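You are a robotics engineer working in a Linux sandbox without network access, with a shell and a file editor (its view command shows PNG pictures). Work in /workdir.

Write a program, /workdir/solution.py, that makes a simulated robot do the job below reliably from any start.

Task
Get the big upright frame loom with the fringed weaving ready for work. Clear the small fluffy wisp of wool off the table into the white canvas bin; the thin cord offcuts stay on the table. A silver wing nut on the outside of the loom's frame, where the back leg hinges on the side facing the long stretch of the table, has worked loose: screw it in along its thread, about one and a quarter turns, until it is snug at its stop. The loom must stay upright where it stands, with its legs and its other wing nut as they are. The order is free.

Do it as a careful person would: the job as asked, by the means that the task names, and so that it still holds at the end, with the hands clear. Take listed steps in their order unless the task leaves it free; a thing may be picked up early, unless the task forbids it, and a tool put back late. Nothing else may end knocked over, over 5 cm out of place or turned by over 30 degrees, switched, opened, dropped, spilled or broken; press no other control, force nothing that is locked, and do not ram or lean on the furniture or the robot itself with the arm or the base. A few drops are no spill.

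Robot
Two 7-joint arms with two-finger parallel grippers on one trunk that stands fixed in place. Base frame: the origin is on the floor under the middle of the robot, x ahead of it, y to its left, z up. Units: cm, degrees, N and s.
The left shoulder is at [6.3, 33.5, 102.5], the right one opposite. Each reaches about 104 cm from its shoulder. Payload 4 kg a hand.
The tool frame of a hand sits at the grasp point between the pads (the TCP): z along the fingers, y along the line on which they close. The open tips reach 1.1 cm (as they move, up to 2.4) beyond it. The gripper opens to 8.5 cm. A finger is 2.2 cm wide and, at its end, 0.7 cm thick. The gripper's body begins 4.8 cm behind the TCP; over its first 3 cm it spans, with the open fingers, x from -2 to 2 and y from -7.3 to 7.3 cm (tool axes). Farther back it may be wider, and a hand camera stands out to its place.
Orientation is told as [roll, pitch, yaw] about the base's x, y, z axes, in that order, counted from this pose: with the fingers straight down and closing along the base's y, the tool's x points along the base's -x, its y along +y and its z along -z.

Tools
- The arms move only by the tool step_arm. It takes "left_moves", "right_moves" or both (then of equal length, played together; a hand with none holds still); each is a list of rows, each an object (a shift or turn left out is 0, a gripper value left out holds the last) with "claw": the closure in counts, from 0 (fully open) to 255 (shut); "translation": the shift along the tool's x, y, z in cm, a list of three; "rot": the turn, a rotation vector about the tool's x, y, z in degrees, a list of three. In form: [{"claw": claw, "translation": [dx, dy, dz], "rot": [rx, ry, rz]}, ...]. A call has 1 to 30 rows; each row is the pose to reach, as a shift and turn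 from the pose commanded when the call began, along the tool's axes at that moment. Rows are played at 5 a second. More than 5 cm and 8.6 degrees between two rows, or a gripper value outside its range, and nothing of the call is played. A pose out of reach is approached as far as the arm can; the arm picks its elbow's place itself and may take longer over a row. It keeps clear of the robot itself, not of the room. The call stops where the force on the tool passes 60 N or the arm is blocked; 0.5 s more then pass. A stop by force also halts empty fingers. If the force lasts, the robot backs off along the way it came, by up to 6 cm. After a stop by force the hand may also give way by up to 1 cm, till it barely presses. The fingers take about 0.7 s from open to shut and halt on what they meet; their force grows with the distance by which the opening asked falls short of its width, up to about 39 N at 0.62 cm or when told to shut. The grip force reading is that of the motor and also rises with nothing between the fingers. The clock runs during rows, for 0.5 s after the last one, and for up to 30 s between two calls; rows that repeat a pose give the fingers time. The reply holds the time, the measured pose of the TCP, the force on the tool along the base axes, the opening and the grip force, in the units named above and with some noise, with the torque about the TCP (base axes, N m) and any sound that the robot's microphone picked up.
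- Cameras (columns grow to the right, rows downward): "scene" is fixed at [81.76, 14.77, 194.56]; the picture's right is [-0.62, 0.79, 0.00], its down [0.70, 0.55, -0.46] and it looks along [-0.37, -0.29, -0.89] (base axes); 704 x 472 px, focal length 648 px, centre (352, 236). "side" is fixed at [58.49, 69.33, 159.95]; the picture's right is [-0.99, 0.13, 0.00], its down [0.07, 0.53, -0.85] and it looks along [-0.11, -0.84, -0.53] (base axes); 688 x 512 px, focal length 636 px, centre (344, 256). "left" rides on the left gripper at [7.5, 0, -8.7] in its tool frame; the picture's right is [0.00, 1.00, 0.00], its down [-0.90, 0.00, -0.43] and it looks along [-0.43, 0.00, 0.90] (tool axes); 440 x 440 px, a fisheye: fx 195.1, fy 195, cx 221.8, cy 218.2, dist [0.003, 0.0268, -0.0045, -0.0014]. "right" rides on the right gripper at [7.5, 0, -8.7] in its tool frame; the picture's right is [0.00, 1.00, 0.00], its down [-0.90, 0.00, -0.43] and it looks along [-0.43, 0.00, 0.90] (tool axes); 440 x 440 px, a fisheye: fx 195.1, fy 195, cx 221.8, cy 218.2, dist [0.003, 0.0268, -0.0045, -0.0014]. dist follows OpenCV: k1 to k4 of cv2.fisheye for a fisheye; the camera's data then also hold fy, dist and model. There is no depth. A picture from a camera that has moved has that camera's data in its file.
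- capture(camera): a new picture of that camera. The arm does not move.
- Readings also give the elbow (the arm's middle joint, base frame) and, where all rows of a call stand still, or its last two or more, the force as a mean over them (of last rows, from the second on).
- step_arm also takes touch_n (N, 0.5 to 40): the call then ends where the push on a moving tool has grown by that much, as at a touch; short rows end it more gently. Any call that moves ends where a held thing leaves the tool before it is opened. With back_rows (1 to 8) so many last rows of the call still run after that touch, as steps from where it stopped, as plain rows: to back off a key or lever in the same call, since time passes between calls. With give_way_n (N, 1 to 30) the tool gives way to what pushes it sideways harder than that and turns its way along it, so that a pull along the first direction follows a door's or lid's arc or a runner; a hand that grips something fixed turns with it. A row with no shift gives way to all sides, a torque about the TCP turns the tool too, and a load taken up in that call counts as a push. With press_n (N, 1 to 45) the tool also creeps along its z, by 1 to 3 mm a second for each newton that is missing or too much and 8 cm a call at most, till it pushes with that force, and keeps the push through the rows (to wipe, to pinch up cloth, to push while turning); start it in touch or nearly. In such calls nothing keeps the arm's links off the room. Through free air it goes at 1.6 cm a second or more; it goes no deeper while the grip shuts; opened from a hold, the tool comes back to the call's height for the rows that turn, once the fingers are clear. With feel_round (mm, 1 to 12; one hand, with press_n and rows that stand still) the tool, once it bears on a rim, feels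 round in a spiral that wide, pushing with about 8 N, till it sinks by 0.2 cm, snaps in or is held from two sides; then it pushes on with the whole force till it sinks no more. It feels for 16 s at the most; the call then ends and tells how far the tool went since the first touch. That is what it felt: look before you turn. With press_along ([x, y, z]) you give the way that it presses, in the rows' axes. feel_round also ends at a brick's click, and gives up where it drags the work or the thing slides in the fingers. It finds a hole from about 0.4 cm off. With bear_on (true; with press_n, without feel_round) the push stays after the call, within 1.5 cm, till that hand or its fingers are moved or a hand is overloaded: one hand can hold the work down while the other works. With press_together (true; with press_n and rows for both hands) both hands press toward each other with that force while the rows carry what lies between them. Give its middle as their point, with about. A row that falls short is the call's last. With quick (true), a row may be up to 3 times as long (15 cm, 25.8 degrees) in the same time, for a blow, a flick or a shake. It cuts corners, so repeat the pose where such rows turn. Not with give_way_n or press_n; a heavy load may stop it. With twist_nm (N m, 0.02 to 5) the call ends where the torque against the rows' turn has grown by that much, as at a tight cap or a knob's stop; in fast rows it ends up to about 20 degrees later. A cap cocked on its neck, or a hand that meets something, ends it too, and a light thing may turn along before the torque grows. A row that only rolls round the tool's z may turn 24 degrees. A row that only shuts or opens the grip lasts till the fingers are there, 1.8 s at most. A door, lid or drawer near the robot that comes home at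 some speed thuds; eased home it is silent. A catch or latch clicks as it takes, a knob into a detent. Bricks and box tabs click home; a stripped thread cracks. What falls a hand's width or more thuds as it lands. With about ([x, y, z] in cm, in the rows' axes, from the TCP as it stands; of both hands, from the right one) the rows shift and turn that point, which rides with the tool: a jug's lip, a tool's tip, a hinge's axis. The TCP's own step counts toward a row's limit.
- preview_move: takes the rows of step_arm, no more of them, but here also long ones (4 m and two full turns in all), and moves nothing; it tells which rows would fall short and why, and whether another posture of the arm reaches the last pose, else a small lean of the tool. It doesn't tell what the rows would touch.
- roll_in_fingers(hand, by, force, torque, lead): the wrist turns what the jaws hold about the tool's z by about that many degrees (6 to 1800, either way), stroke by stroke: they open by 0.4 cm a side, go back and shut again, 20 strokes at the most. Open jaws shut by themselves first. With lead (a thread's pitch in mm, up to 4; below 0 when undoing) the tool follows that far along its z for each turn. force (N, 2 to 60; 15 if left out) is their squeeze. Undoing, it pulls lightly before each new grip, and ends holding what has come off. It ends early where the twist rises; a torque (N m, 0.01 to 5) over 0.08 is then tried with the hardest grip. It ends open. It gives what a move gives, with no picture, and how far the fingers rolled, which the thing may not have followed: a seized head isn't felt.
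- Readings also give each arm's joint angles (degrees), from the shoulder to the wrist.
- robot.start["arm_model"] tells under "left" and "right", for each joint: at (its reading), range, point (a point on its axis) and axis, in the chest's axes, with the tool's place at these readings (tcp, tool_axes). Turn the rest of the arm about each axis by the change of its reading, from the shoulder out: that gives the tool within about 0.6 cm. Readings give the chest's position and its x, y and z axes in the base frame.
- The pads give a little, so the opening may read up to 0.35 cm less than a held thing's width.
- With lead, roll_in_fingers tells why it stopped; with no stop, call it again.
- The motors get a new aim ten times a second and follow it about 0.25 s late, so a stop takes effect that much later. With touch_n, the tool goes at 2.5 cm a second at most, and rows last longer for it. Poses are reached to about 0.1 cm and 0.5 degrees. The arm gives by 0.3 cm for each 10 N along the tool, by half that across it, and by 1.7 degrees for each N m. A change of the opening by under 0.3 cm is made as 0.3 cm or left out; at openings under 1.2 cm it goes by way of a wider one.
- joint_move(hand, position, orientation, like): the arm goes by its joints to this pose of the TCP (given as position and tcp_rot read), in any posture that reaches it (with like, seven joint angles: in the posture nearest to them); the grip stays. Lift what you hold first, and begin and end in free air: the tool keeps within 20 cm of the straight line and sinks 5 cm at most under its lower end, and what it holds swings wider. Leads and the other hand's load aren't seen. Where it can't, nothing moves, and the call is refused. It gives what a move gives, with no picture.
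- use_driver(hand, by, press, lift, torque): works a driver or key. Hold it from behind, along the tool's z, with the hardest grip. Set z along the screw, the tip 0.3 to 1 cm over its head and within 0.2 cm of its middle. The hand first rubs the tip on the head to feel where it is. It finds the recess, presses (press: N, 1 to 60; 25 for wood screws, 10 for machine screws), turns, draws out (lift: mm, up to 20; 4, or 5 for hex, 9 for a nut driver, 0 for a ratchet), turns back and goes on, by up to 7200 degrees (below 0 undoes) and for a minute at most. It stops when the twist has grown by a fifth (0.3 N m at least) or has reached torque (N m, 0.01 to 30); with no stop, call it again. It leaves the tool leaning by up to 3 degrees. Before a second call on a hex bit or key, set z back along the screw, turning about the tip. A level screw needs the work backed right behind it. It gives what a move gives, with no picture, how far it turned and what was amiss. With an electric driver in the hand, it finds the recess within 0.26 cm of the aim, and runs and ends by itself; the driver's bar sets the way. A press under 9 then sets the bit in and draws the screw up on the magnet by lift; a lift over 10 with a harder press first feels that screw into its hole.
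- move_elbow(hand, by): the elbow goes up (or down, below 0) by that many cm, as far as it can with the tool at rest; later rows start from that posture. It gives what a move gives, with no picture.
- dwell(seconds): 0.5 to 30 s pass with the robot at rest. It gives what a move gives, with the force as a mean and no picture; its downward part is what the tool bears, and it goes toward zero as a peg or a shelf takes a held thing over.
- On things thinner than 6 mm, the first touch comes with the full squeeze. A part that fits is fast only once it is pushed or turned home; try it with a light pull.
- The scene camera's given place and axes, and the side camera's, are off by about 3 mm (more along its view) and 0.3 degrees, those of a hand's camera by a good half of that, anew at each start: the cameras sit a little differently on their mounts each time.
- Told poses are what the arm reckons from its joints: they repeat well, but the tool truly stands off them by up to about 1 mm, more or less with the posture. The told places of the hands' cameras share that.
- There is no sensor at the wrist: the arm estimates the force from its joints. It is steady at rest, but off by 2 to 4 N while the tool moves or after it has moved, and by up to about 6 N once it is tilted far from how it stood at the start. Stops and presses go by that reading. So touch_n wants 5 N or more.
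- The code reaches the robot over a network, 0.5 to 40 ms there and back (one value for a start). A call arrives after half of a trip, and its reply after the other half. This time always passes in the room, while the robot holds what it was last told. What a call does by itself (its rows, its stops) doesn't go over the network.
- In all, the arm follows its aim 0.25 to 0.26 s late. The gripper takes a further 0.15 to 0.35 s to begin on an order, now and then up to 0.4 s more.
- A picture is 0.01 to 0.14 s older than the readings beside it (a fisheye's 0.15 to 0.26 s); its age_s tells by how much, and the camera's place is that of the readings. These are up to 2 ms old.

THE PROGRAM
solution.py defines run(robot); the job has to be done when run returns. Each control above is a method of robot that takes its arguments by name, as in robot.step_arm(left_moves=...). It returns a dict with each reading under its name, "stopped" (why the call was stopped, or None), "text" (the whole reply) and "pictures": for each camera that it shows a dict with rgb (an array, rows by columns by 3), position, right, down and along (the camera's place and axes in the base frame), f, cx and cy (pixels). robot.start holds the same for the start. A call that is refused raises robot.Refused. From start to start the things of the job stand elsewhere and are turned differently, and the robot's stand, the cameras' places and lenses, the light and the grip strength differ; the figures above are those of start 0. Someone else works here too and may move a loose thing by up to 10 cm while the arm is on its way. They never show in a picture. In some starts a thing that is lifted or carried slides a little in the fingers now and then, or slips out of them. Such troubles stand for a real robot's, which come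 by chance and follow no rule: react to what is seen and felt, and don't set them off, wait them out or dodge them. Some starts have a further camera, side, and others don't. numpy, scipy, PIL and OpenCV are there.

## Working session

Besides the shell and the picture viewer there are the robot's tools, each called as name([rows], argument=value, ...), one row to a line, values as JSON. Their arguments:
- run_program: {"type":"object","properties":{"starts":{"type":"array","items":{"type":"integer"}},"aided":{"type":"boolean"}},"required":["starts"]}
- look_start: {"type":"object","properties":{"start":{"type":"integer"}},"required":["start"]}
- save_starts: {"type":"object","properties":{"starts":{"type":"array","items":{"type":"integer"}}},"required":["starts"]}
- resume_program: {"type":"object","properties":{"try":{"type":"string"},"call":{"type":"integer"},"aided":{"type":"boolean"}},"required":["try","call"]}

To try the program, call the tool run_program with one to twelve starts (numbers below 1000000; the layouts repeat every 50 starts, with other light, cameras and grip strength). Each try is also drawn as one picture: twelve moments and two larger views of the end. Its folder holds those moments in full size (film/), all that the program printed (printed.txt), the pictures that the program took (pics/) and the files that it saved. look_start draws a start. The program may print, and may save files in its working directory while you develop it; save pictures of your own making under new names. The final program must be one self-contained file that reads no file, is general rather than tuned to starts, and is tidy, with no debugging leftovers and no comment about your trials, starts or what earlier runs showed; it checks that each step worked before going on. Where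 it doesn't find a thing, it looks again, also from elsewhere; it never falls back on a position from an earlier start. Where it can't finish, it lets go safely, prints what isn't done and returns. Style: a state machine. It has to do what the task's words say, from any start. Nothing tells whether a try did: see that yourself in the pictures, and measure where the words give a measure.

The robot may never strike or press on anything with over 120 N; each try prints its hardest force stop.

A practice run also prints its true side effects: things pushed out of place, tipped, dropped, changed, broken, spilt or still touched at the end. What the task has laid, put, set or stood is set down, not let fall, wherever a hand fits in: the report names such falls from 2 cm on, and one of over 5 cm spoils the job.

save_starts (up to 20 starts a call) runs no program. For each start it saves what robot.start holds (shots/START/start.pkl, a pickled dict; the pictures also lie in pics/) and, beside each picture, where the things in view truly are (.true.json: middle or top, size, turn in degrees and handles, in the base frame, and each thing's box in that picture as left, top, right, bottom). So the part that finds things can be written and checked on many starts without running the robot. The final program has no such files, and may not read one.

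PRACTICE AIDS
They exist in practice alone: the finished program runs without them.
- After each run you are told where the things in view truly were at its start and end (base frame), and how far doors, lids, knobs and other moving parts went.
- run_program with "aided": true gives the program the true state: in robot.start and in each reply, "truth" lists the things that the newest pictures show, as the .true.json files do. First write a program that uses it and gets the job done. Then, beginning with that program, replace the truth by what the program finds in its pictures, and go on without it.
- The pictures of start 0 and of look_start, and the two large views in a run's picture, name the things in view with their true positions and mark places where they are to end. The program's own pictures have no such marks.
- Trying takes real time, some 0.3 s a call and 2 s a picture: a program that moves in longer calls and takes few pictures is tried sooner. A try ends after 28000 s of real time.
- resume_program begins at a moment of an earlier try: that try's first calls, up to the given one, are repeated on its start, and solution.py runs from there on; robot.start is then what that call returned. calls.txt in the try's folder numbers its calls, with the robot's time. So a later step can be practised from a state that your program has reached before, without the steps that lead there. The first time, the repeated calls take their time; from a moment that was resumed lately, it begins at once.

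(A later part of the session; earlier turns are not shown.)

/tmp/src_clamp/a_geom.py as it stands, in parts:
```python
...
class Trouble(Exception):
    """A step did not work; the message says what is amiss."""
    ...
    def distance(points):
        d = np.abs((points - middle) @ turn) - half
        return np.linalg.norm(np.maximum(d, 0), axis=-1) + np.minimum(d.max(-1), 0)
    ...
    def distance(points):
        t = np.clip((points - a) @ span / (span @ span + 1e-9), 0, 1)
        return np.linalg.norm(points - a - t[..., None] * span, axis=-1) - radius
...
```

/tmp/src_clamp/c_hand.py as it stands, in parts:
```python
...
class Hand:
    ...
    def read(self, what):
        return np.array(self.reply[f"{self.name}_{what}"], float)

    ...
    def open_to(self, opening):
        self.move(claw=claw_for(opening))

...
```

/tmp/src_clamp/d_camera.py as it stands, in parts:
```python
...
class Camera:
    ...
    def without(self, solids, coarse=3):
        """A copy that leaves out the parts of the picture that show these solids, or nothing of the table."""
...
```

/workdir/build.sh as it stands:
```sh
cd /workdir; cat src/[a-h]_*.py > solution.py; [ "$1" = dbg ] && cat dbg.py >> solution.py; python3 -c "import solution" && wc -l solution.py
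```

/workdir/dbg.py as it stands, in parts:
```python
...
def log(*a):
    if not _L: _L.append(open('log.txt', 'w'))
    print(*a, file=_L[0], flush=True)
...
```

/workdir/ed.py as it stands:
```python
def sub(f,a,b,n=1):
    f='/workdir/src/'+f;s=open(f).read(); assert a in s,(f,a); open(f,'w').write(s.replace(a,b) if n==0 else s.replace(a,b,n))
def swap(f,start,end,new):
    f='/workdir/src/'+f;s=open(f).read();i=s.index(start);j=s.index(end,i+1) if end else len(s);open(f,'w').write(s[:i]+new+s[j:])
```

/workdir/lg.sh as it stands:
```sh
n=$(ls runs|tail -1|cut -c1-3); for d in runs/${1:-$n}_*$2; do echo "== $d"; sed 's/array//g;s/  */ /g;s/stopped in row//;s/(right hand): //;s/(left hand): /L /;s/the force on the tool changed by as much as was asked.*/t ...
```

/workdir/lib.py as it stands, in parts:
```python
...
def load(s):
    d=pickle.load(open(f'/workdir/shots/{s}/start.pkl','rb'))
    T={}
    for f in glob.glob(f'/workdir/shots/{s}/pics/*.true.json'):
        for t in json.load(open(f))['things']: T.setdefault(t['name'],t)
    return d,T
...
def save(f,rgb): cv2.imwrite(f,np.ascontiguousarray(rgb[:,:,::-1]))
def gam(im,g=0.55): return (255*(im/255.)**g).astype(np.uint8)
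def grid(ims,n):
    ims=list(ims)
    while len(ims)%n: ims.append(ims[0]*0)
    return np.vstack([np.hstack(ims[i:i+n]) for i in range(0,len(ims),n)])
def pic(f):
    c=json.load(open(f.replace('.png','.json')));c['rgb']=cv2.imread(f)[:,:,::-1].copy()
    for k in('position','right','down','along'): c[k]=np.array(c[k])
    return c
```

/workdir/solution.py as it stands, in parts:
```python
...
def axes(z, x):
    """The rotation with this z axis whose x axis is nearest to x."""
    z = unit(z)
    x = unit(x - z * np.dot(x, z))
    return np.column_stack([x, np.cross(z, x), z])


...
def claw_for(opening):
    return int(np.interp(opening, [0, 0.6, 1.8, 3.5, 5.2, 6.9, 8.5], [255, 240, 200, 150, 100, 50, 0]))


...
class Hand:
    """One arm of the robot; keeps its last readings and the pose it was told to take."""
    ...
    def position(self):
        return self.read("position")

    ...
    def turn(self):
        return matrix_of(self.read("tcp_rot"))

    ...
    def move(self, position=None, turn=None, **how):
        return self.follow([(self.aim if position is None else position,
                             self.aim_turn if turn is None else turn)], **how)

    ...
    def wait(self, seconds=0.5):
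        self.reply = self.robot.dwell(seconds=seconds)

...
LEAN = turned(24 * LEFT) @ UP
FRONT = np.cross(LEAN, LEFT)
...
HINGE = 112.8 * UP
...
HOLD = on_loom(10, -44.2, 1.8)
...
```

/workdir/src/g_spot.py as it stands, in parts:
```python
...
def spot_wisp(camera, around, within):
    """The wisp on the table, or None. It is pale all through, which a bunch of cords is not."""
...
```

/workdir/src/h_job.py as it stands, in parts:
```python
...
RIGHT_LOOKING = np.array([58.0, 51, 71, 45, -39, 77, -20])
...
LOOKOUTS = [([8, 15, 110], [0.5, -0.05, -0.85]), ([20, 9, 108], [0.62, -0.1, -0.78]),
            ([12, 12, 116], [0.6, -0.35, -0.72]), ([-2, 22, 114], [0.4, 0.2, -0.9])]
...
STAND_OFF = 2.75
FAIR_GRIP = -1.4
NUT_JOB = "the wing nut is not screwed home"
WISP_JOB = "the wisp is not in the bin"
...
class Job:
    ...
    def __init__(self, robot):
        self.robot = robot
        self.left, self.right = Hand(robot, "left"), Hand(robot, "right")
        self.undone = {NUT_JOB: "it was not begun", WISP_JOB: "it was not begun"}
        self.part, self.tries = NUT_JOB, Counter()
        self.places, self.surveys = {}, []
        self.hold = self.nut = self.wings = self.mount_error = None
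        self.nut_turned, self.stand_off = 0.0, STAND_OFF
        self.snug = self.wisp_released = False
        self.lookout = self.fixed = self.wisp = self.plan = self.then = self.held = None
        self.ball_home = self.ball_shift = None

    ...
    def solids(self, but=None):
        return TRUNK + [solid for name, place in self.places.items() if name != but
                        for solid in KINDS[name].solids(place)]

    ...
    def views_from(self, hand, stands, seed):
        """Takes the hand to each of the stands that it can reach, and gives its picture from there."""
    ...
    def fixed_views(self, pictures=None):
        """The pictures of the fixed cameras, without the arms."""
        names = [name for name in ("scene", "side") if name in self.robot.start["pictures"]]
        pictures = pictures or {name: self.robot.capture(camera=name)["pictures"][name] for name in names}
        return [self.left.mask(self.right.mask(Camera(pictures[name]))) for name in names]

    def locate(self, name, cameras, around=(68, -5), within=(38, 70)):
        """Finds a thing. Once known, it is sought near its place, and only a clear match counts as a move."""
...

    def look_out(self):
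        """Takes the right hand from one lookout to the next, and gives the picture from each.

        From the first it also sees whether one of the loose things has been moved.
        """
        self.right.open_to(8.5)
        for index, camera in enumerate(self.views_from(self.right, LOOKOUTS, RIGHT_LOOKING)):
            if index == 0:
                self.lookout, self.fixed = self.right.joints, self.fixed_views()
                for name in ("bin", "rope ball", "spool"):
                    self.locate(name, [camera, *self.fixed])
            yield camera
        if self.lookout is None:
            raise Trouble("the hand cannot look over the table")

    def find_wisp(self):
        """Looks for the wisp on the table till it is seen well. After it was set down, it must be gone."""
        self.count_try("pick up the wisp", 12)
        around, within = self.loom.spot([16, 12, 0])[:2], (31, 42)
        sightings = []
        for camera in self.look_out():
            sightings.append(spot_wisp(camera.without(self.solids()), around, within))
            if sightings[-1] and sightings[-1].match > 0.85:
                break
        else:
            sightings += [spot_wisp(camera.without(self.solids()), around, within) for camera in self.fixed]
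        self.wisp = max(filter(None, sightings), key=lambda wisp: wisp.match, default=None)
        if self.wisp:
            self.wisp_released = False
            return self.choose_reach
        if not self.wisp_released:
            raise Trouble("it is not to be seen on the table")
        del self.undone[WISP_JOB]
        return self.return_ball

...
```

View /tmp/v.png

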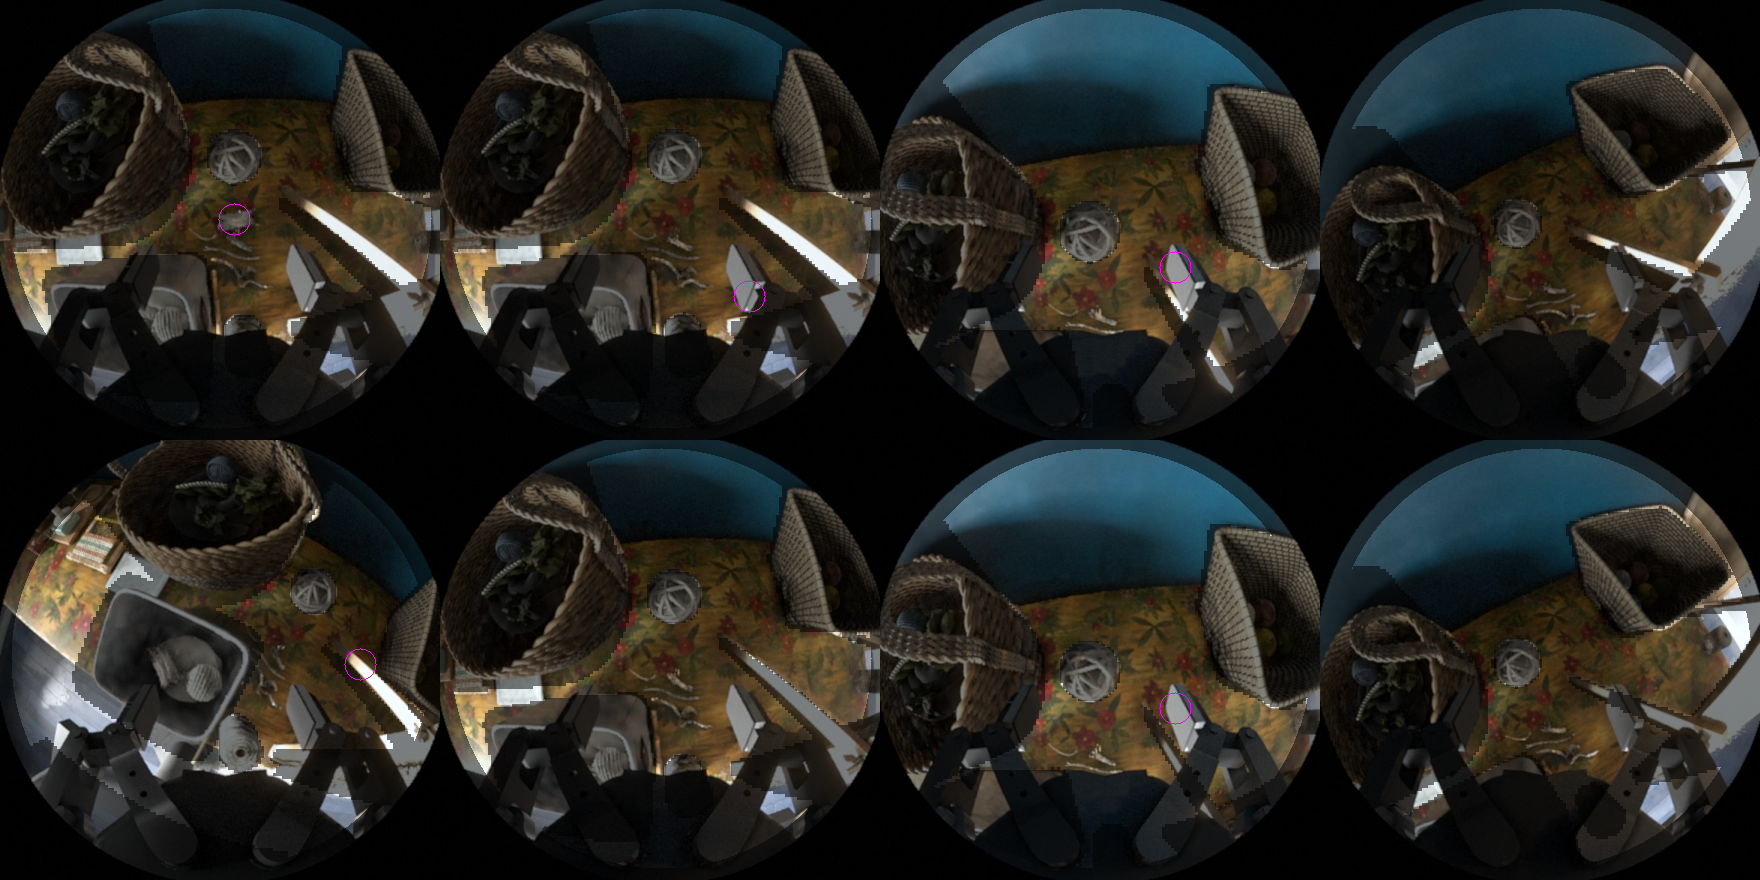

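```bash
cd /workdir; cat > /tmp/e.py <<'E'
from ed import *
swap('h_job.py','        sightings = []\n        for camera in self.look_out():','        if self.wisp:\n','''        sightings = []
        for camera in self.look_out():
            sightings += filter(None, [spot_wisp(camera.without(self.solids()), around, within)])
            if sightings and sightings[-1].match > CLEAR_MATCH:
                break
        sure = [wisp for wisp in sightings
                if wisp.match > CLEAR_MATCH or sum(wisp.distance(other) < 2.5 for other in sightings) > 1]
        self.wisp = max(sure if sure or self.wisp_released else sightings, key=lambda wisp: wisp.match, default=None)
''')
sub('h_job.py','''"""Looks for the wisp on the table till it is seen well. After it was set down, it must be gone."""''','''"""Looks for the wisp on the table; once it was set down, it must be gone from there.

        Something pale that stands above the table seems to lie elsewhere in each picture, unlike the wisp.
        """''')
swap('h_job.py','    def look_out(self):','    def find_wisp(self):','''    def look_out(self):
        """Gives the right hand's picture from one lookout after another, and then those of the fixed cameras.

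        From the first lookout it also sees whether one of the loose things has been moved.
        """
        self.right.open_to(8.5)
        fixed = []
        for camera in self.views_from(self.right, LOOKOUTS, RIGHT_LOOKING):
            if not fixed:
                self.lookout, fixed = self.right.joints, self.fixed_views()
                for name in ("bin", "rope ball", "spool"):
                    self.locate(name, [camera, *fixed])
            yield camera
        if not fixed:
            raise Trouble("the hand cannot look over the table")
        yield from fixed

''')
sub('h_job.py','self.lookout = self.fixed = self.wisp','self.lookout = self.wisp')
sub('h_job.py','FAIR_GRIP = -1.4\n','CLEAR_MATCH = 0.89\nFAIR_GRIP = -1.4\n')
E
PYTHONPATH=. python3 /tmp/e.py; bash build.sh dbg; grep -n "self.fixed\b" src/*.py
```

```text
1463 solution.py
```

run_program(starts=[5,6,13,23], aided=true)

```text
start 5: the program ran to its end; ended at 373 s after 218 calls; force stops 0; side effects: none; picture: runs/039_start5/film.png
truly, at the start (base frame, cm): wisp of wool middle [94.2, -9.2, 76.1], turned -120.0 degrees; left wing nut middle [56.4, -18.8, 112.8], turned to 450.0 degrees (shut 0.0, open 450.0); chunky yarn ball middle [52.2, 5.2, 91.8], turned -90.0 degrees; frame loom middle [51.8, -42.5, 102.8], turned -90.0 degrees; left loom leg middle [64.0, -19.9, 95.0], turned to 48.0 degrees (shut 0.0, open 80.0); cotton warp spool middle [42.6, -7.3, 82.5], turned -90.0 degrees; canvas storage bin middle [52.1, 12.8, 86.5], turned -90.0 degrees; cotton fringe cord middle [37.2, -28.1, 80.8]; cotton fringe cord middle [37.0, -26.3, 80.3]; cotton fringe cord middle [36.8, -24.3, 79.8]; cotton fringe cord middle [37.3, -29.0, 81.0]
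truly, at the end (base frame, cm): wisp of wool middle [51.7, 15.1, 90.2], turned -99.0 degrees; left wing nut middle [57.3, -19.0, 112.6], turned to -0.0 degrees (shut 0.0, open 450.0); left loom leg middle [65.1, -20.3, 94.9], turned to 48.9 degrees (shut 0.0, open 80.0); chunky yarn ball middle [52.2, 5.2, 91.8], turned -90.0 degrees; bundle of black silk middle [79.7, 17.9, 96.4], turned -110.0 degrees; bundle of olive silk middle [88.4, 12.0, 97.6], turned -70.0 degrees; coil of white roving middle [51.6, 9.8, 82.5], turned -90.0 degrees; canvas storage bin middle [52.1, 12.8, 86.5], turned -90.0 degrees; cord offcut middle [64.1, -8.6, 75.5]; cord offcut middle [61.8, -6.5, 75.3]; cord offcut middle [59.1, -5.2, 75.4]; ball of cotton rope middle [83.4, -10.9, 80.7], turned -101.0 degrees; cord offcut middle [66.8, 0.2, 75.1]; cotton warp spool middle [42.6, -7.3, 82.5], turned -90.0 degrees; cord offcut middle [57.1, -10.5, 75.4]; cord offcut middle [53.8, -11.7, 75.4]
truly, parts that move: left wing nut turns from 0 (shut) to 450 (open) degrees: 450 at the start, -0.1 to 450 on the way, -0 at the end; left loom leg turns from 0 (shut) to 80 (open) degrees: 48 at the start, 47.6 to 49.1 on the way, 48.9 at the end; right loom leg turns from 0 (shut) to 80 (open) degrees: 48 at the start, 48 to 49.1 on the way, 48.9 at the end; right wing nut turns from 0 (shut) to 450 (open) degrees: 120 at the start, 120 to 120 on the way, 120 at the end

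start 6: the program ran to its end; ended at 268 s after 173 calls; force stops 0; side effects: none; picture: runs/039_start6/film.png
truly, at the start (base frame, cm): wisp of wool middle [74.6, -8.4, 76.1], turned -85.0 degrees; left wing nut middle [61.4, -18.8, 112.8], turned to 450.0 degrees (shut 0.0, open 450.0); chunky yarn ball middle [57.2, 5.2, 91.8], turned -90.0 degrees; frame loom middle [56.8, -42.5, 102.8], turned -90.0 degrees; cotton warp spool middle [47.6, -7.3, 82.5], turned -90.0 degrees
truly, at the end (base frame, cm): wisp of wool middle [55.9, 12.2, 90.2], turned 63.0 degrees; left wing nut middle [61.2, -18.7, 112.7], turned to -0.0 degrees (shut 0.0, open 450.0); chunky yarn ball middle [57.2, 5.2, 91.8], turned -90.0 degrees; left loom leg middle [68.9, -19.8, 95.0], turned to 48.1 degrees (shut 0.0, open 80.0); coil of white roving middle [56.6, 9.8, 82.5], turned -90.0 degrees; canvas storage bin middle [57.1, 12.8, 86.5], turned -90.0 degrees; bundle of black silk middle [84.7, 17.9, 96.4], turned -110.0 degrees; cotton warp spool middle [47.6, -7.3, 82.5], turned -90.0 degrees; bundle of olive silk middle [93.4, 12.0, 97.6], turned -70.0 degrees; cord offcut middle [64.1, -5.2, 75.4]; bamboo cane middle [48.0, -1.7, 75.6], turned -90.0 degrees; cord offcut middle [66.8, -6.5, 75.3]; cord offcut middle [71.8, 0.2, 75.1]; cord offcut middle [62.1, -10.5, 75.4]; cord offcut middle [58.8, -11.7, 75.4]; cord offcut middle [69.1, -8.6, 75.5]
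truly, parts that move: left wing nut turns from 0 (shut) to 450 (open) degrees: 450 at the start, -0.1 to 450 on the way, -0 at the end; left loom leg turns from 0 (shut) to 80 (open) degrees: 48 at the start, 48 to 48.2 on the way, 48.1 at the end; right loom leg turns from 0 (shut) to 80 (open) degrees: 48 at the start, 48 to 48.2 on the way, 48.1 at the end; right wing nut turns from 0 (shut) to 450 (open) degrees: 120 at the start, 120 to 120 on the way, 120 at the end

start 13: the program ran to its end; ended at 256 s after 169 calls; force stops 0; side effects: none; picture: runs/039_start13/film.png
truly, at the start (base frame, cm): wisp of wool middle [66.0, -3.8, 76.1], turned -63.0 degrees; left wing nut middle [51.4, -13.8, 112.8], turned to 450.0 degrees (shut 0.0, open 450.0); chunky yarn ball middle [47.2, 10.2, 91.8], turned -90.0 degrees; frame loom middle [46.8, -37.5, 102.8], turned -90.0 degrees; left loom leg middle [59.0, -14.9, 95.0], turned to 48.0 degrees (shut 0.0, open 80.0); canvas storage bin middle [47.1, 17.8, 86.5], turned -90.0 degrees; coil of white roving middle [46.6, 14.8, 82.5], turned -90.0 degrees; cotton warp spool middle [37.6, -2.3, 82.5], turned -90.0 degrees; cotton fringe cord middle [32.2, -23.1, 80.8]; cotton fringe cord middle [32.3, -24.0, 81.0]; cotton fringe cord middle [32.0, -21.3, 80.3]; cotton fringe cord middle [31.8, -19.3, 79.8]; cotton fringe cord middle [32.1, -26.1, 80.9]
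truly, at the end (base frame, cm): wisp of wool middle [46.7, 18.5, 90.2], turned 66.0 degrees; left wing nut middle [51.0, -13.8, 112.7], turned to -0.0 degrees (shut 0.0, open 450.0); chunky yarn ball middle [47.2, 10.2, 91.8], turned -90.0 degrees; left loom leg middle [58.8, -14.8, 94.9], turned to 48.5 degrees (shut 0.0, open 80.0); coil of white roving middle [46.6, 14.8, 82.5], turned -90.0 degrees; canvas storage bin middle [47.1, 17.8, 86.5], turned -90.0 degrees; bundle of black silk middle [74.7, 22.9, 96.4], turned -110.0 degrees; cotton warp spool middle [37.6, -2.3, 82.5], turned -90.0 degrees; bundle of olive silk middle [83.4, 17.1, 97.6], turned -70.0 degrees; cord offcut middle [54.1, -0.2, 75.4]; bamboo cane middle [38.0, 3.3, 75.6], turned -90.0 degrees; cord offcut middle [56.8, -1.5, 75.3]; cord offcut middle [52.1, -5.4, 75.4]; cord offcut middle [61.8, 5.2, 75.1]; cord offcut middle [48.8, -6.7, 75.4]; cord offcut middle [59.1, -3.6, 75.5]
truly, parts that move: left wing nut turns from 0 (shut) to 450 (open) degrees: 450 at the start, -0.2 to 450 on the way, -0 at the end; left loom leg turns from 0 (shut) to 80 (open) degrees: 48 at the start, 47.8 to 48.8 on the way, 48.5 at the end; right loom leg turns from 0 (shut) to 80 (open) degrees: 48 at the start, 47.9 to 48.8 on the way, 48.6 at the end; right wing nut turns from 0 (shut) to 450 (open) degrees: 120 at the start, 120 to 120 on the way, 120 at the end

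start 23: the program ran to its end; ended at 320 s after 149 calls; force stops 0; side effects: none; picture: runs/039_start23/film.png
truly, at the start (base frame, cm): wisp of wool middle [100.1, -11.2, 76.1], turned -147.0 degrees; left wing nut middle [61.4, -18.8, 112.8], turned to 450.0 degrees (shut 0.0, open 450.0); frame loom middle [56.8, -42.5, 102.8], turned -90.0 degrees; chunky yarn ball middle [57.2, 5.2, 91.8], turned -90.0 degrees
truly, at the end (base frame, cm): wisp of wool middle [55.7, 13.4, 90.2], turned -178.0 degrees; left wing nut middle [62.7, -18.9, 112.2], turned to 450.0 degrees (shut 0.0, open 450.0); left loom leg middle [71.0, -20.0, 94.7], turned to 52.3 degrees (shut 0.0, open 80.0); chunky yarn ball middle [57.2, 5.2, 91.8], turned -90.0 degrees; bundle of black silk middle [84.7, 17.9, 96.4], turned -110.0 degrees; bundle of olive silk middle [93.4, 12.0, 97.6], turned -70.0 degrees; coil of white roving middle [56.6, 9.8, 82.5], turned -90.0 degrees; canvas storage bin middle [57.1, 12.8, 86.5], turned -90.0 degrees; cord offcut middle [69.1, -8.6, 75.5]; cord offcut middle [66.8, -6.5, 75.3]; cord offcut middle [64.1, -5.2, 75.4]; cotton warp spool middle [47.6, -7.3, 82.5], turned -90.0 degrees; cord offcut middle [71.8, 0.2, 75.1]; cord offcut middle [62.1, -10.5, 75.4]; ball of cotton rope middle [88.6, -9.0, 80.7], turned -86.0 degrees; cord offcut middle [58.8, -11.7, 75.4]
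truly, parts that move: left wing nut turns from 0 (shut) to 450 (open) degrees: 450 at the start, 450 to 450 on the way, 450 at the end; left loom leg turns from 0 (shut) to 80 (open) degrees: 48 at the start, 48 to 52.3 on the way, 52.3 at the end; right loom leg turns from 0 (shut) to 80 (open) degrees: 48 at the start, 48 to 52.3 on the way, 52.3 at the end; right wing nut turns from 0 (shut) to 450 (open) degrees: 120 at the start, 120 to 120 on the way, 120 at the end
Not done: the wing nut is not screwed home (3 tries to take hold of the loom failed).
```

```bash
cd /workdir; head -20 runs/039_start23/log.txt | cut -c1-170; head -45 runs/039_start23/calls.txt | tr '\n' ';'; echo; head -3 runs/027_start23/log.txt; bash lg.sh 039 start5 | grep -v "~" | head -70 | cut -c1-120;  ls runs/039_start23/pics/*.png | head -12
```

```text
survey #0 t0 cpu2 loom[ 60.7 -19.1]0 m0.68 bin[56.2 12.7]0 m0.65 rope b[88.5 -8.9]0 m0.74 spool[47.5 -7.3]0 m0.68
   ~ 12 right loom leg [52.3] F [-1.5  0.3 -0.9] [1.3 1.5 1.9] T [-0.7 -2.3 -0.4]
   ~ 12 frame loom [ 57.6 -42.6 102.4] F [-1.5  0.3 -0.9] [1.3 1.5 1.9] T [-0.7 -2.3 -0.4]
steady_loom #15 t32 cpu3 [ 63.8 -63.4 122.7] w2.69
steady_loom #27 t61 cpu5 [ 63.8 -63.4 122.7] w8.51
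steady_loom #40 t90 cpu4 [ 63.8 -63.4 122.7] w8.51
   TROUBLE 3 tries to take hold of the loom failed
steady_loom #40 t90 cpu0 [ 63.8 -63.4 122.7] w8.51
leave_loom #40 t90 cpu0 
   ~ 42 left loom leg [52.3] F [-2.7  0.7  0.8] [ 0.2 -0.3  2.1] T [ 2.  -4.7  1.4]
look_around #52 t114 cpu4 loom[ 60.7 -19.1]1 m0.00 bin[56.2 12.7]0 m0.65 rope b[88.5 -8.9]0 m0.74 spool[47.5 -7.3]0 m0.68 round [90.7 22.3]0 m0.71 square[ 90.2 -58.7]-3 m
find_wisp #64 t142 cpu8 [101.1 -10.4] 27 m0.93 lit6 true [100.1, -11.2, 76.1] -147.0 0
choose_reach #64 t142 cpu32 w4.8 push_ball room [1.1 0.9 1.1 1.7 2.7 4.2]
reach_in #71 t191 cpu0 
push_ball #72 t195 cpu0  ball [83.6 -3.9] true [84.1, -4.8, 80.7] -85.0 0
withdraw #73 t197 cpu0 
find_wisp #80 t209 cpu1 [ 99.9 -11. ] 32 m0.97 lit2 ball [83.9 -4.7] true [84.1, -4.8, 80.7] -85.0 0 true [100.1, -11.2, 76.1] -147.0 0
choose_reach #80 t209 cpu4 w6.5 grip_wisp room [0.6 1.1 1.5 2.2 3.3 4.6]
reach_in #89 t229 cpu3 
grip_wisp #95 t237 cpu0 at [ 95.8 -12.7  89.4] w2.21 true [98.1, -13.3, 88.1] -164.0 12
1 6.8 s joint_move;2 8.6 s joint_move;3 11.2 s joint_move;4 11.9 s step_arm;5 13.0 s dwell;6 13.0 s capture;7 20.2 s step_arm;8 21.3 s dwell;9 21.3 s capture;10 24.3 s step_arm;11 25.9 s step_arm;12 28.3 s step_arm;13 29.6 s step_arm;14 30.7 s step_arm;15 32.4 s step_arm;16 39.1 s joint_move;17 41.4 s joint_move;18 43.1 s joint_move;19 44.9 s joint_move;20 46.9 s joint_move;21 48.6 s step_arm;22 49.6 s dwell;23 49.6 s capture;24 57.1 s step_arm;25 58.1 s dwell;26 58.1 s capture;27 61.2 s step_arm;28 67.1 s joint_move;29 68.8 s joint_move;30 70.7 s joint_move;31 72.6 s joint_move;32 74.4 s joint_move;33 76.2 s joint_move;34 76.9 s step_arm;35 77.9 s dwell;36 77.9 s capture;37 85.4 s step_arm;38 86.4 s dwell;39 86.4 s capture;40 89.5 s step_arm;41 90.2 s step_arm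;42 94.0 s joint_move;43 97.9 s joint_move;44 98.9 s dwell;45 98.9 s capture;
survey #0 t0 cpu2 loom[ 60.7 -19.1]0 m0.68 bin[56.2 12.7]0 m0.65 rope b[88.5 -8.9]0 m0.74 spool[47.5 -7.3]0 m0.68
steady_loom #13 t29 cpu2 [ 63.7 -63.4 122.7] w1.92
find_nut #32 t53 cpu2 [ 61.6 -19.2 112.8] wg -154 turned 0 true 450.0
== runs/039_start5
find_nut #32 t55 cpu3 [56.42, -19.2, 112.93] wg -154 turned 0 true 450.0 [56.4, -19.3, 112.8]
 . 37 -0 450.0 [56.5, -19.4, 112.7] 48.3 0.83 33.3 0.08 [56.54, -16.49, 112.89]
grip_nut #37 t61 w0.83 so 2.75 at [ 56.5 -16.5 112.9]
 . 38 32 428.0 [56.6, -19.4, 112.7] 48.3 0.8 33.2 -0.04 [56.54, -16.44, 112.88]
 . 39 32 398.2 [56.6, -19.5, 112.8] 48.1 0.8 33.8 0.03 [56.55, -16.46, 112.86]
 . 40 32 365.6 [56.5, -19.5, 112.9] 47.6 0.8 33.8 0.08 [56.49, -16.44, 112.92]
 . 41 23 330.0 [56.6, -19.5, 112.9] 47.7 0.19 28.4 -0.07 [56.7, -16.25, 112.89]
turn_nut #43 t70 wg -49 turned 105 true 329.9 [56.7, -19.4, 112.7]
check_nut #46 t73 [56.73, -19.21, 112.89] wg -26 turned 128 true 329.9 [56.7, -19.4, 112.7]
 . 51 0 329.9 [56.7, -19.4, 112.7] 48.8 0.83 34.1 -0.09 [56.82, -16.47, 112.89]
grip_nut #51 t82 w0.83 so 2.75 at [ 56.8 -16.5 112.9]
 . 52 32 299.3 [56.8, -19.5, 112.6] 49.0 0.83 33.6 -0.04 [56.86, -16.52, 112.85]
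 . 53 32 269.1 [56.8, -19.4, 112.6] 49.1 0.83 33.7 -0.03 [56.78, -16.47, 112.82]
 . 54 32 237.6 [56.9, -19.4, 112.7] 48.8 0.8 34.2 -0.11 [56.83, -16.44, 112.77]
 . 55 11 226.2 [56.9, -19.4, 112.7] 48.8 0.8 33.8 -0.05 [56.82, -16.46, 112.77]
turn_nut #57 t90 wg -112 turned 222 true 226.1 [56.9, -19.4, 112.7]
check_nut #60 t92 [57.05, -19.22, 112.86] wg -106 turned 228 true 226.1 [56.9, -19.4, 112.7]
 . 65 -0 226.2 [57.0, -19.4, 112.7] 48.7 0.8 34.0 -0.03 [57.13, -16.45, 112.7]
grip_nut #65 t102 w0.80 so 2.75 at [ 57.1 -16.4 112.7]
 . 66 32 200.3 [57.0, -19.5, 112.7] 48.4 0.8 33.7 -0.1 [57.2, -16.44, 112.84]
 . 67 32 169.5 [57.0, -19.4, 112.7] 48.4 0.8 33.5 0.07 [57.17, -16.4, 112.86]
 . 68 32 124.8 [57.2, -19.5, 112.7] 48.6 0.19 28.1 0.09 [57.31, -16.31, 112.92]
 . 69 5 119.9 [57.2, -19.5, 112.7] 48.6 0.19 28.5 -0.02 [57.26, -16.3, 112.92]
turn_nut #71 t110 wg -199 turned 315 true 119.7 [57.2, -19.5, 112.7]
check_nut #74 t112 [57.22, -19.23, 112.88] wg -184 turned 330 true 119.7 [57.2, -19.5, 112.7]
 . 79 -0 119.7 [57.2, -19.5, 112.7] 48.8 0.8 33.8 0.05 [57.3, -16.48, 112.84]
grip_nut #79 t118 w0.80 so 2.75 at [ 57.3 -16.5 112.8]
 . 80 32 86.9 [57.3, -19.5, 112.6] 48.9 0.19 28.7 0.09 [57.35, -16.31, 112.83]
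 . 81 32 55.4 [57.3, -19.5, 112.6] 48.9 0.19 28.6 0.37 [57.29, -16.32, 112.78]
 . 82 6 49.3 [57.3, -19.5, 112.6] 48.9 0.19 28.5 0.4 [57.28, -16.32, 112.77]
 . 83 6 43.4 [57.3, -19.5, 112.6] 48.9 0.19 28.9 0.39 [57.28, -16.32, 112.75]
 . 84 6 37.5 [57.3, -19.6, 112.6] 48.9 0.19 28.7 0.24 [57.3, -16.33, 112.73]
 . 85 6 31.5 [57.3, -19.6, 112.6] 48.9 0.19 28.5 0.41 [57.29, -16.31, 112.72]
 . 86 6 25.6 [57.3, -19.6, 112.6] 48.9 0.19 28.9 0.42 [57.29, -16.31, 112.71]
 . 87 6 19.8 [57.3, -19.6, 112.6] 48.9 0.19 28.7 0.33 [57.29, -16.31, 112.69]
 . 88 6 13.5 [57.3, -19.6, 112.6] 48.9 0.19 29.0 0.3 [57.29, -16.31, 112.67]
 . 89 6 7.9 [57.3, -19.6, 112.6] 48.9 0.19 29.1 0.41 [57.3, -16.31, 112.67]
 . 90 6 1.8 [57.3, -19.6, 112.6] 48.9 0.19 29.0 0.43 [57.31, -16.31, 112.66]
 . 91 6 -0.1 [57.3, -19.6, 112.6] 48.9 0.35 30.7 0.68 [57.32, -16.31, 112.66]
 . 92 6 -0.1 [57.3, -19.6, 112.6] 48.9 0.56 33.2 0.68 [57.33, -16.3, 112.67]
 . 93 6 -0.1 [57.3, -19.6, 112.6] 48.9 0.83 34.2 0.79 [57.35, -16.29, 112.67]
 . 94 -10 -0.1 [57.3, -19.6, 112.6] 48.9 0.45 31.4 0.68 [57.39, -16.3, 112.7]
turn_nut #96 t135 wg -72 turned 442 true -0.1 [57.3, -19.5, 112.6]
check_nut #99 t137 [57.39, -19.24, 112.86] wg -64 turned 450 true -0.0 [57.3, -19.5, 112.6]
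find_wisp #131 t200 cpu9 [94. -9.4] 64 m0.94 lit0 true [94.2, -9.2, 76.1] -120.0 0
choose_reach #131 t200 cpu31 w6.4 push_ball room [1.1 0.9 1. 1.6 2.7 4.5]
reach_in #138 t242 
push_ball #139 t247 ball [77. -5.9] true [77.0, -5.5, 80.7] -96.0 0
withdraw #140 t249 
find_wisp #147 t256 [93.3 -9.6] 61 m0.96 lit0 ball [77.2 -5.6] true [77.0, -5.5, 80.7] -96.0 0 true [94.2, -9.2, 76.1] -
choose_reach #147 t256 cpu3 w7.3 grip_wisp room [1.7 2. 2.3 3.3 3.8 4.8]
reach_in #156 t278 cpu2 
 ! 159 step_arm  1 the held thing left the tool; the commanded pose is now the measured one
grip_wisp #163 t288 at [ 86.9 -11.1 90.2] w1.89 true [90.1, -10.6, 88.9] -165.0 5
carry_wisp #171 t300 cpu4 at [ 51.5 13.2 107.2] w1.89 true [52.0, 15.4, 104.4] -99.0 26
 ! 173 step_arm  8 touch
 ! 175 step_arm  5 touch
set_down #178 t314 at [ 51.5 13.3 107.1] w5.31 true [51.7, 15.1, 90.2] -99.0 0
find_wisp #194 t333 cpu3 ball [77.2 -5.6] true [77.0, -5.5, 80.7] -96.0 0 true [51.7, 15.1, 90.2] -99.0 0
return_ball #200 t338 cpu6 ball [77.2 -5.6] true [77.0, -5.5, 80.7] -96.0 0
reach_in #206 t356 
push_ball #208 t363 ball [83.4 -8.8] true [83.4, -10.9, 80.7] -101.0 0
withdraw #209 t365 
return_ball #216 t371 ball [ 83.3 -10.8] true [83.4, -10.9, 80.7] -101.0 0
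runs/039_start23/pics/000_left.png
runs/039_start23/pics/000_right.png
runs/039_start23/pics/000_scene.png
runs/039_start23/pics/000_side.png
runs/039_start23/pics/008_right.png
runs/039_start23/pics/012_right.png
runs/039_start23/pics/030_right.png
runs/039_start23/pics/034_right.png
runs/039_start23/pics/047_right.png
runs/039_start23/pics/051_right.png
runs/039_start23/pics/058_left.png
runs/039_start23/pics/062_left.png
```

```bash
cd /workdir; cat > /tmp/h.py <<'E'
import glob,re,os
from lib import *
for f in sorted(glob.glob('runs/*/log.txt')):
    s=int(f.split('start')[1].split('/')[0])
    if int(f[5:8])<18: continue
    try: d,T=load(s%50)
    except Exception: continue
    if 'left wing nut' not in T: continue
    p=T['left wing nut']['pivot'];t=open(f).read()
    m=re.findall(r'steady_loom #(\d+).*\[ *([-\d.]+) +([-\d.]+) +[-\d.]+\] w([\d.]+)',t)
    n=re.findall(r'find_nut #\d+.*?\[ *([-\d.]+),? +([-\d.]+),? +([-\d.]+)\]',t)
    if m: print(f[5:-8],p[:2],[(a,round(float(x)-p[0]-2.42,1),round(float(y)-p[1]+44.2,1),w) for a,x,y,w in m],n and [round(float(a)-b,1) for a,b in zip(n[0],p)])
E
PYTHONPATH=. python3 /tmp/h.py; cat > /tmp/v.py <<'E'
from lib import *
ims=[cv2.resize(gam(pic(f'runs/039_start23/pics/{n}_right.png')['rgb'],.8),None,fx=1.8,fy=1.8,interpolation=cv2.INTER_CUBIC) for n in ('008','012','030','034')]
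save('/tmp/v.png',grid(ims,2))
E
PYTHONPATH=. python3 /tmp/v.py
```

```text
Traceback (most recent call last):
  File "/tmp/h.py", line 2, in <module>
    from lib import *
  File "/workdir/lib.py", line 1, in <module>
    import pickle,json,glob,numpy as np,cv2
ModuleNotFoundError: No module named 'cv2'
Traceback (most recent call last):
  File "/tmp/v.py", line 1, in <module>
    from lib import *
  File "/workdir/lib.py", line 1, in <module>
    import pickle,json,glob,numpy as np,cv2
ModuleNotFoundError: No module named 'cv2'
```

View /tmp/v.png

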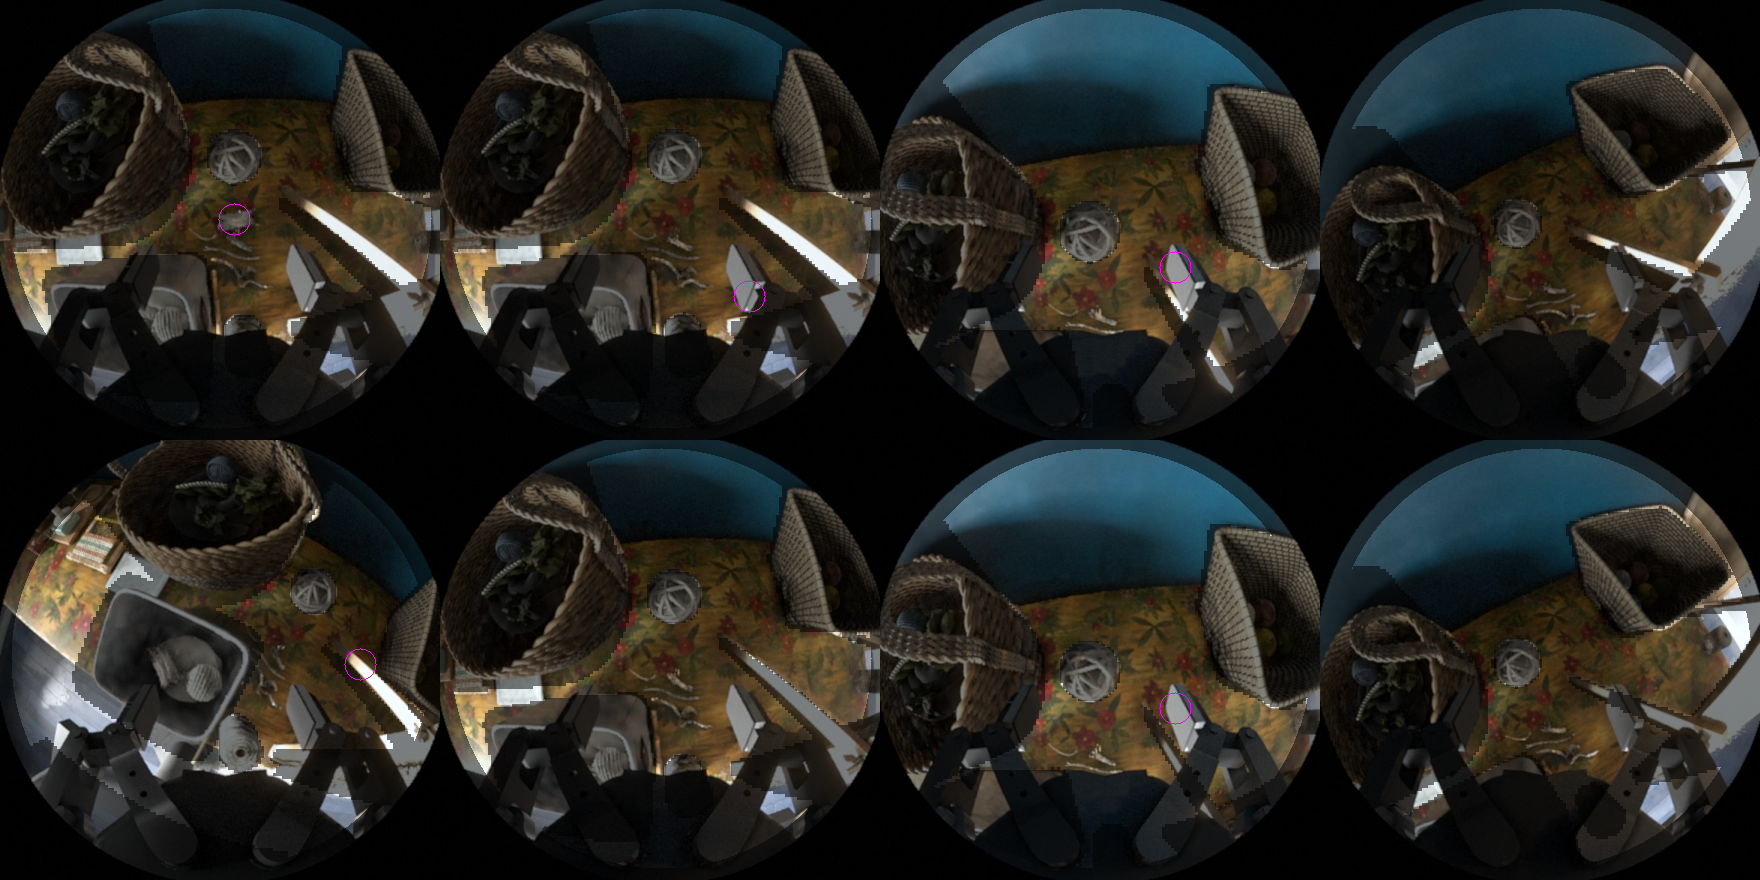

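```bash
cd /workdir; cp /tmp/h.py t_hold.py; cp /tmp/v.py tv.py; python3 t_hold.py; python3 tv.py
```

```text
021_start0 [56.4, -24.3] [('14', -0.1, -0.1, '1.87')] [-0.1, -0.2, 0.1]
022_start1 [51.4, -19.3] [('13', -0.1, 0.0, '1.89')] [-0.3, 0.0, 0.0]
022_start2 [56.4, -19.3] [('13', -0.7, 0.0, '1.88')] [-0.1, 0.2, 0.0]
022_start3 [56.4, -19.3] [('13', -0.0, 0.0, '1.87')] [-0.6, 1.3, 1.6]
022_start4 [61.4, -14.3] [('13', -0.1, -0.1, '1.88')] [-0.2, -0.1, 0.1]
022_start6 [61.4, -19.3] [('13', -0.0, 0.0, '1.88')] [0.0, -0.3, 0.1]
022_start8 [61.4, -19.3] [('13', -0.3, 0.1, '1.88')] [-0.2, -0.1, 0.1]
024_start10 [56.4, -14.3] [('13', 0.5, -0.1, '1.93')] [-0.1, -0.4, 0.1]
024_start2 [56.4, -19.3] [('13', -0.6, 0.0, '1.88')] [-0.1, 0.2, 0.0]
024_start3 [56.4, -19.3] [('13', -0.0, 0.0, '1.87')] [-0.1, 0.3, 0.0]
024_start8 [61.4, -19.3] [('13', -0.3, 0.0, '1.88')] [-0.2, -0.1, 0.1]
024_start9 [56.4, -19.3] [('13', -0.0, 0.0, '1.88')] [-0.2, -0.3, 0.0]
025_start12 [56.4, -14.3] [('13', 0.1, 0.0, '1.89')] [-0.2, 0.0, 0.1]
025_start22 [56.4, -14.3] [('13', -0.2, 0.0, '1.87')] [-0.2, 0.0, 0.0]
025_start26 [56.4, -19.3] [('14', 0.7, -0.1, '1.92')] [-0.1, -0.1, 0.1]
025_start30 [56.4, -14.3] [('13', -0.3, 0.0, '1.89')] [-0.2, 0.0, 0.1]
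025_start32 [61.4, -14.3] [('13', 0.5, 0.0, '1.92')] [0.0, -0.1, 0.1]
027_start19 [61.4, -14.3] [('13', -0.1, -0.2, '1.88')] [-0.1, -0.2, 0.1]
027_start21 [56.4, -24.3] [('13', -0.0, 0.0, '1.89')] [-0.1, 0.0, -0.1]
027_start23 [61.4, -19.3] [('13', -0.1, 0.1, '1.92')] [0.2, 0.1, 0.0]
027_start5 [56.4, -19.3] [('13', -1.6, 0.0, '1.92')] [0.0, 0.1, 0.1]
028_start5 [56.4, -19.3] [('13', -1.6, 0.0, '1.92')] [0.0, 0.1, 0.1]
038_start13 [51.4, -14.3] [('13', 0.2, -0.1, '1.89')] [-0.2, -0.1, 0.0]
038_start6 [61.4, -19.3] [('13', -0.0, 0.0, '1.88')] [0.0, 0.0, 0.1]
039_start13 [51.4, -14.3] [('13', -0.0, -0.1, '1.89')] [-0.2, -0.1, 0.0]
039_start23 [61.4, -19.3] [('15', -0.0, 0.1, '2.69'), ('27', -0.0, 0.1, '8.51'), ('40', -0.0, 0.1, '8.51'), ('40', -0.0, 0.1, '8.51')] []
039_start5 [56.4, -19.3] [('13', -1.6, 0.1, '1.92')] [0.0, 0.1, 0.1]
039_start6 [61.4, -19.3] [('13', -0.0, 0.0, '1.92')] [-0.0, -0.1, 0.0]
```

View /tmp/v.png

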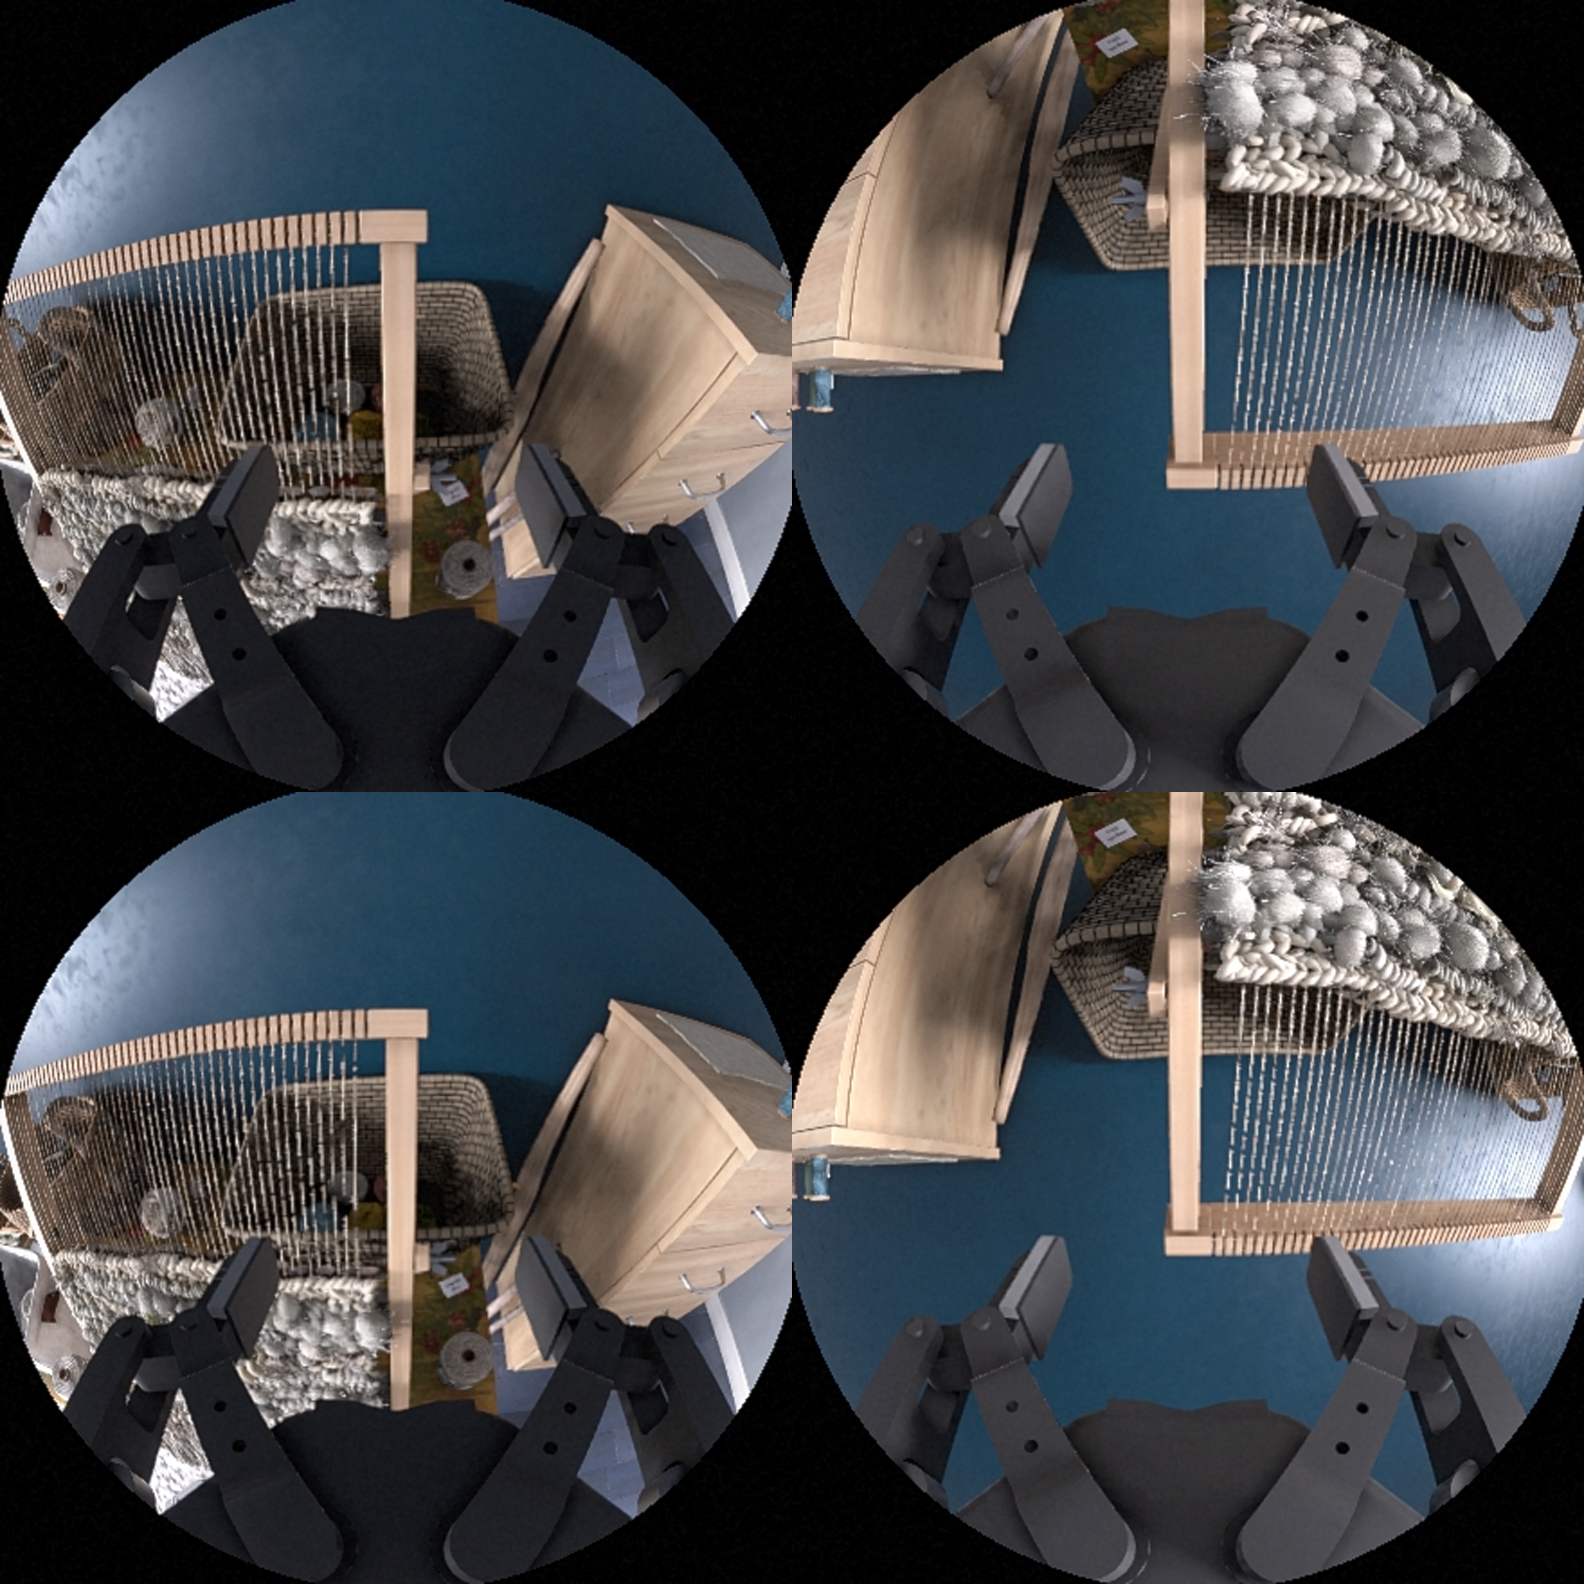

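```bash
cd /workdir; bash build.sh; cat >> solution.py <<'E'

def run(robot):
    h = Hand(robot, 'right')
    def state():
        T = {t['name']: t for t in h.reply.get('truth') or []}
        return T['right loom leg']['now'], np.array(T['right loom leg']['pivot'])
    R = axes(-FRONT, LEAN)
    print(h.position, h.opening, h.turn.T @ R, state())
    for w, offs in ((2.7, (0, -.2, .15, -.35, .3, -.5, .45)), (3.4, (0, -.3, -.6, .2))):
        for off in offs:
            a, p = state()
            hold = p + [0, 45.9, 0] + HOLD - HINGE + [0, off - 0.0, 0]
            h.move(hold + 4 * FRONT, R, claw=claw_for(w)); h.wait()
            hit = None
            for out in np.arange(3.2, 0.3, -0.25):
                h.move(hold + out * FRONT, R)
                b, q = state()
                if abs(b - a) > 0.15 or np.abs(q - p).max() > 0.15: hit = out; break
            print(w, h.opening, off, 'hit', hit, 'true off %.2f' % (h.position[1] - hold[1] + off), a, b, p, q)
            h.move(hold + 4 * FRONT, R)
E
```

```text
1407 solution.py
```

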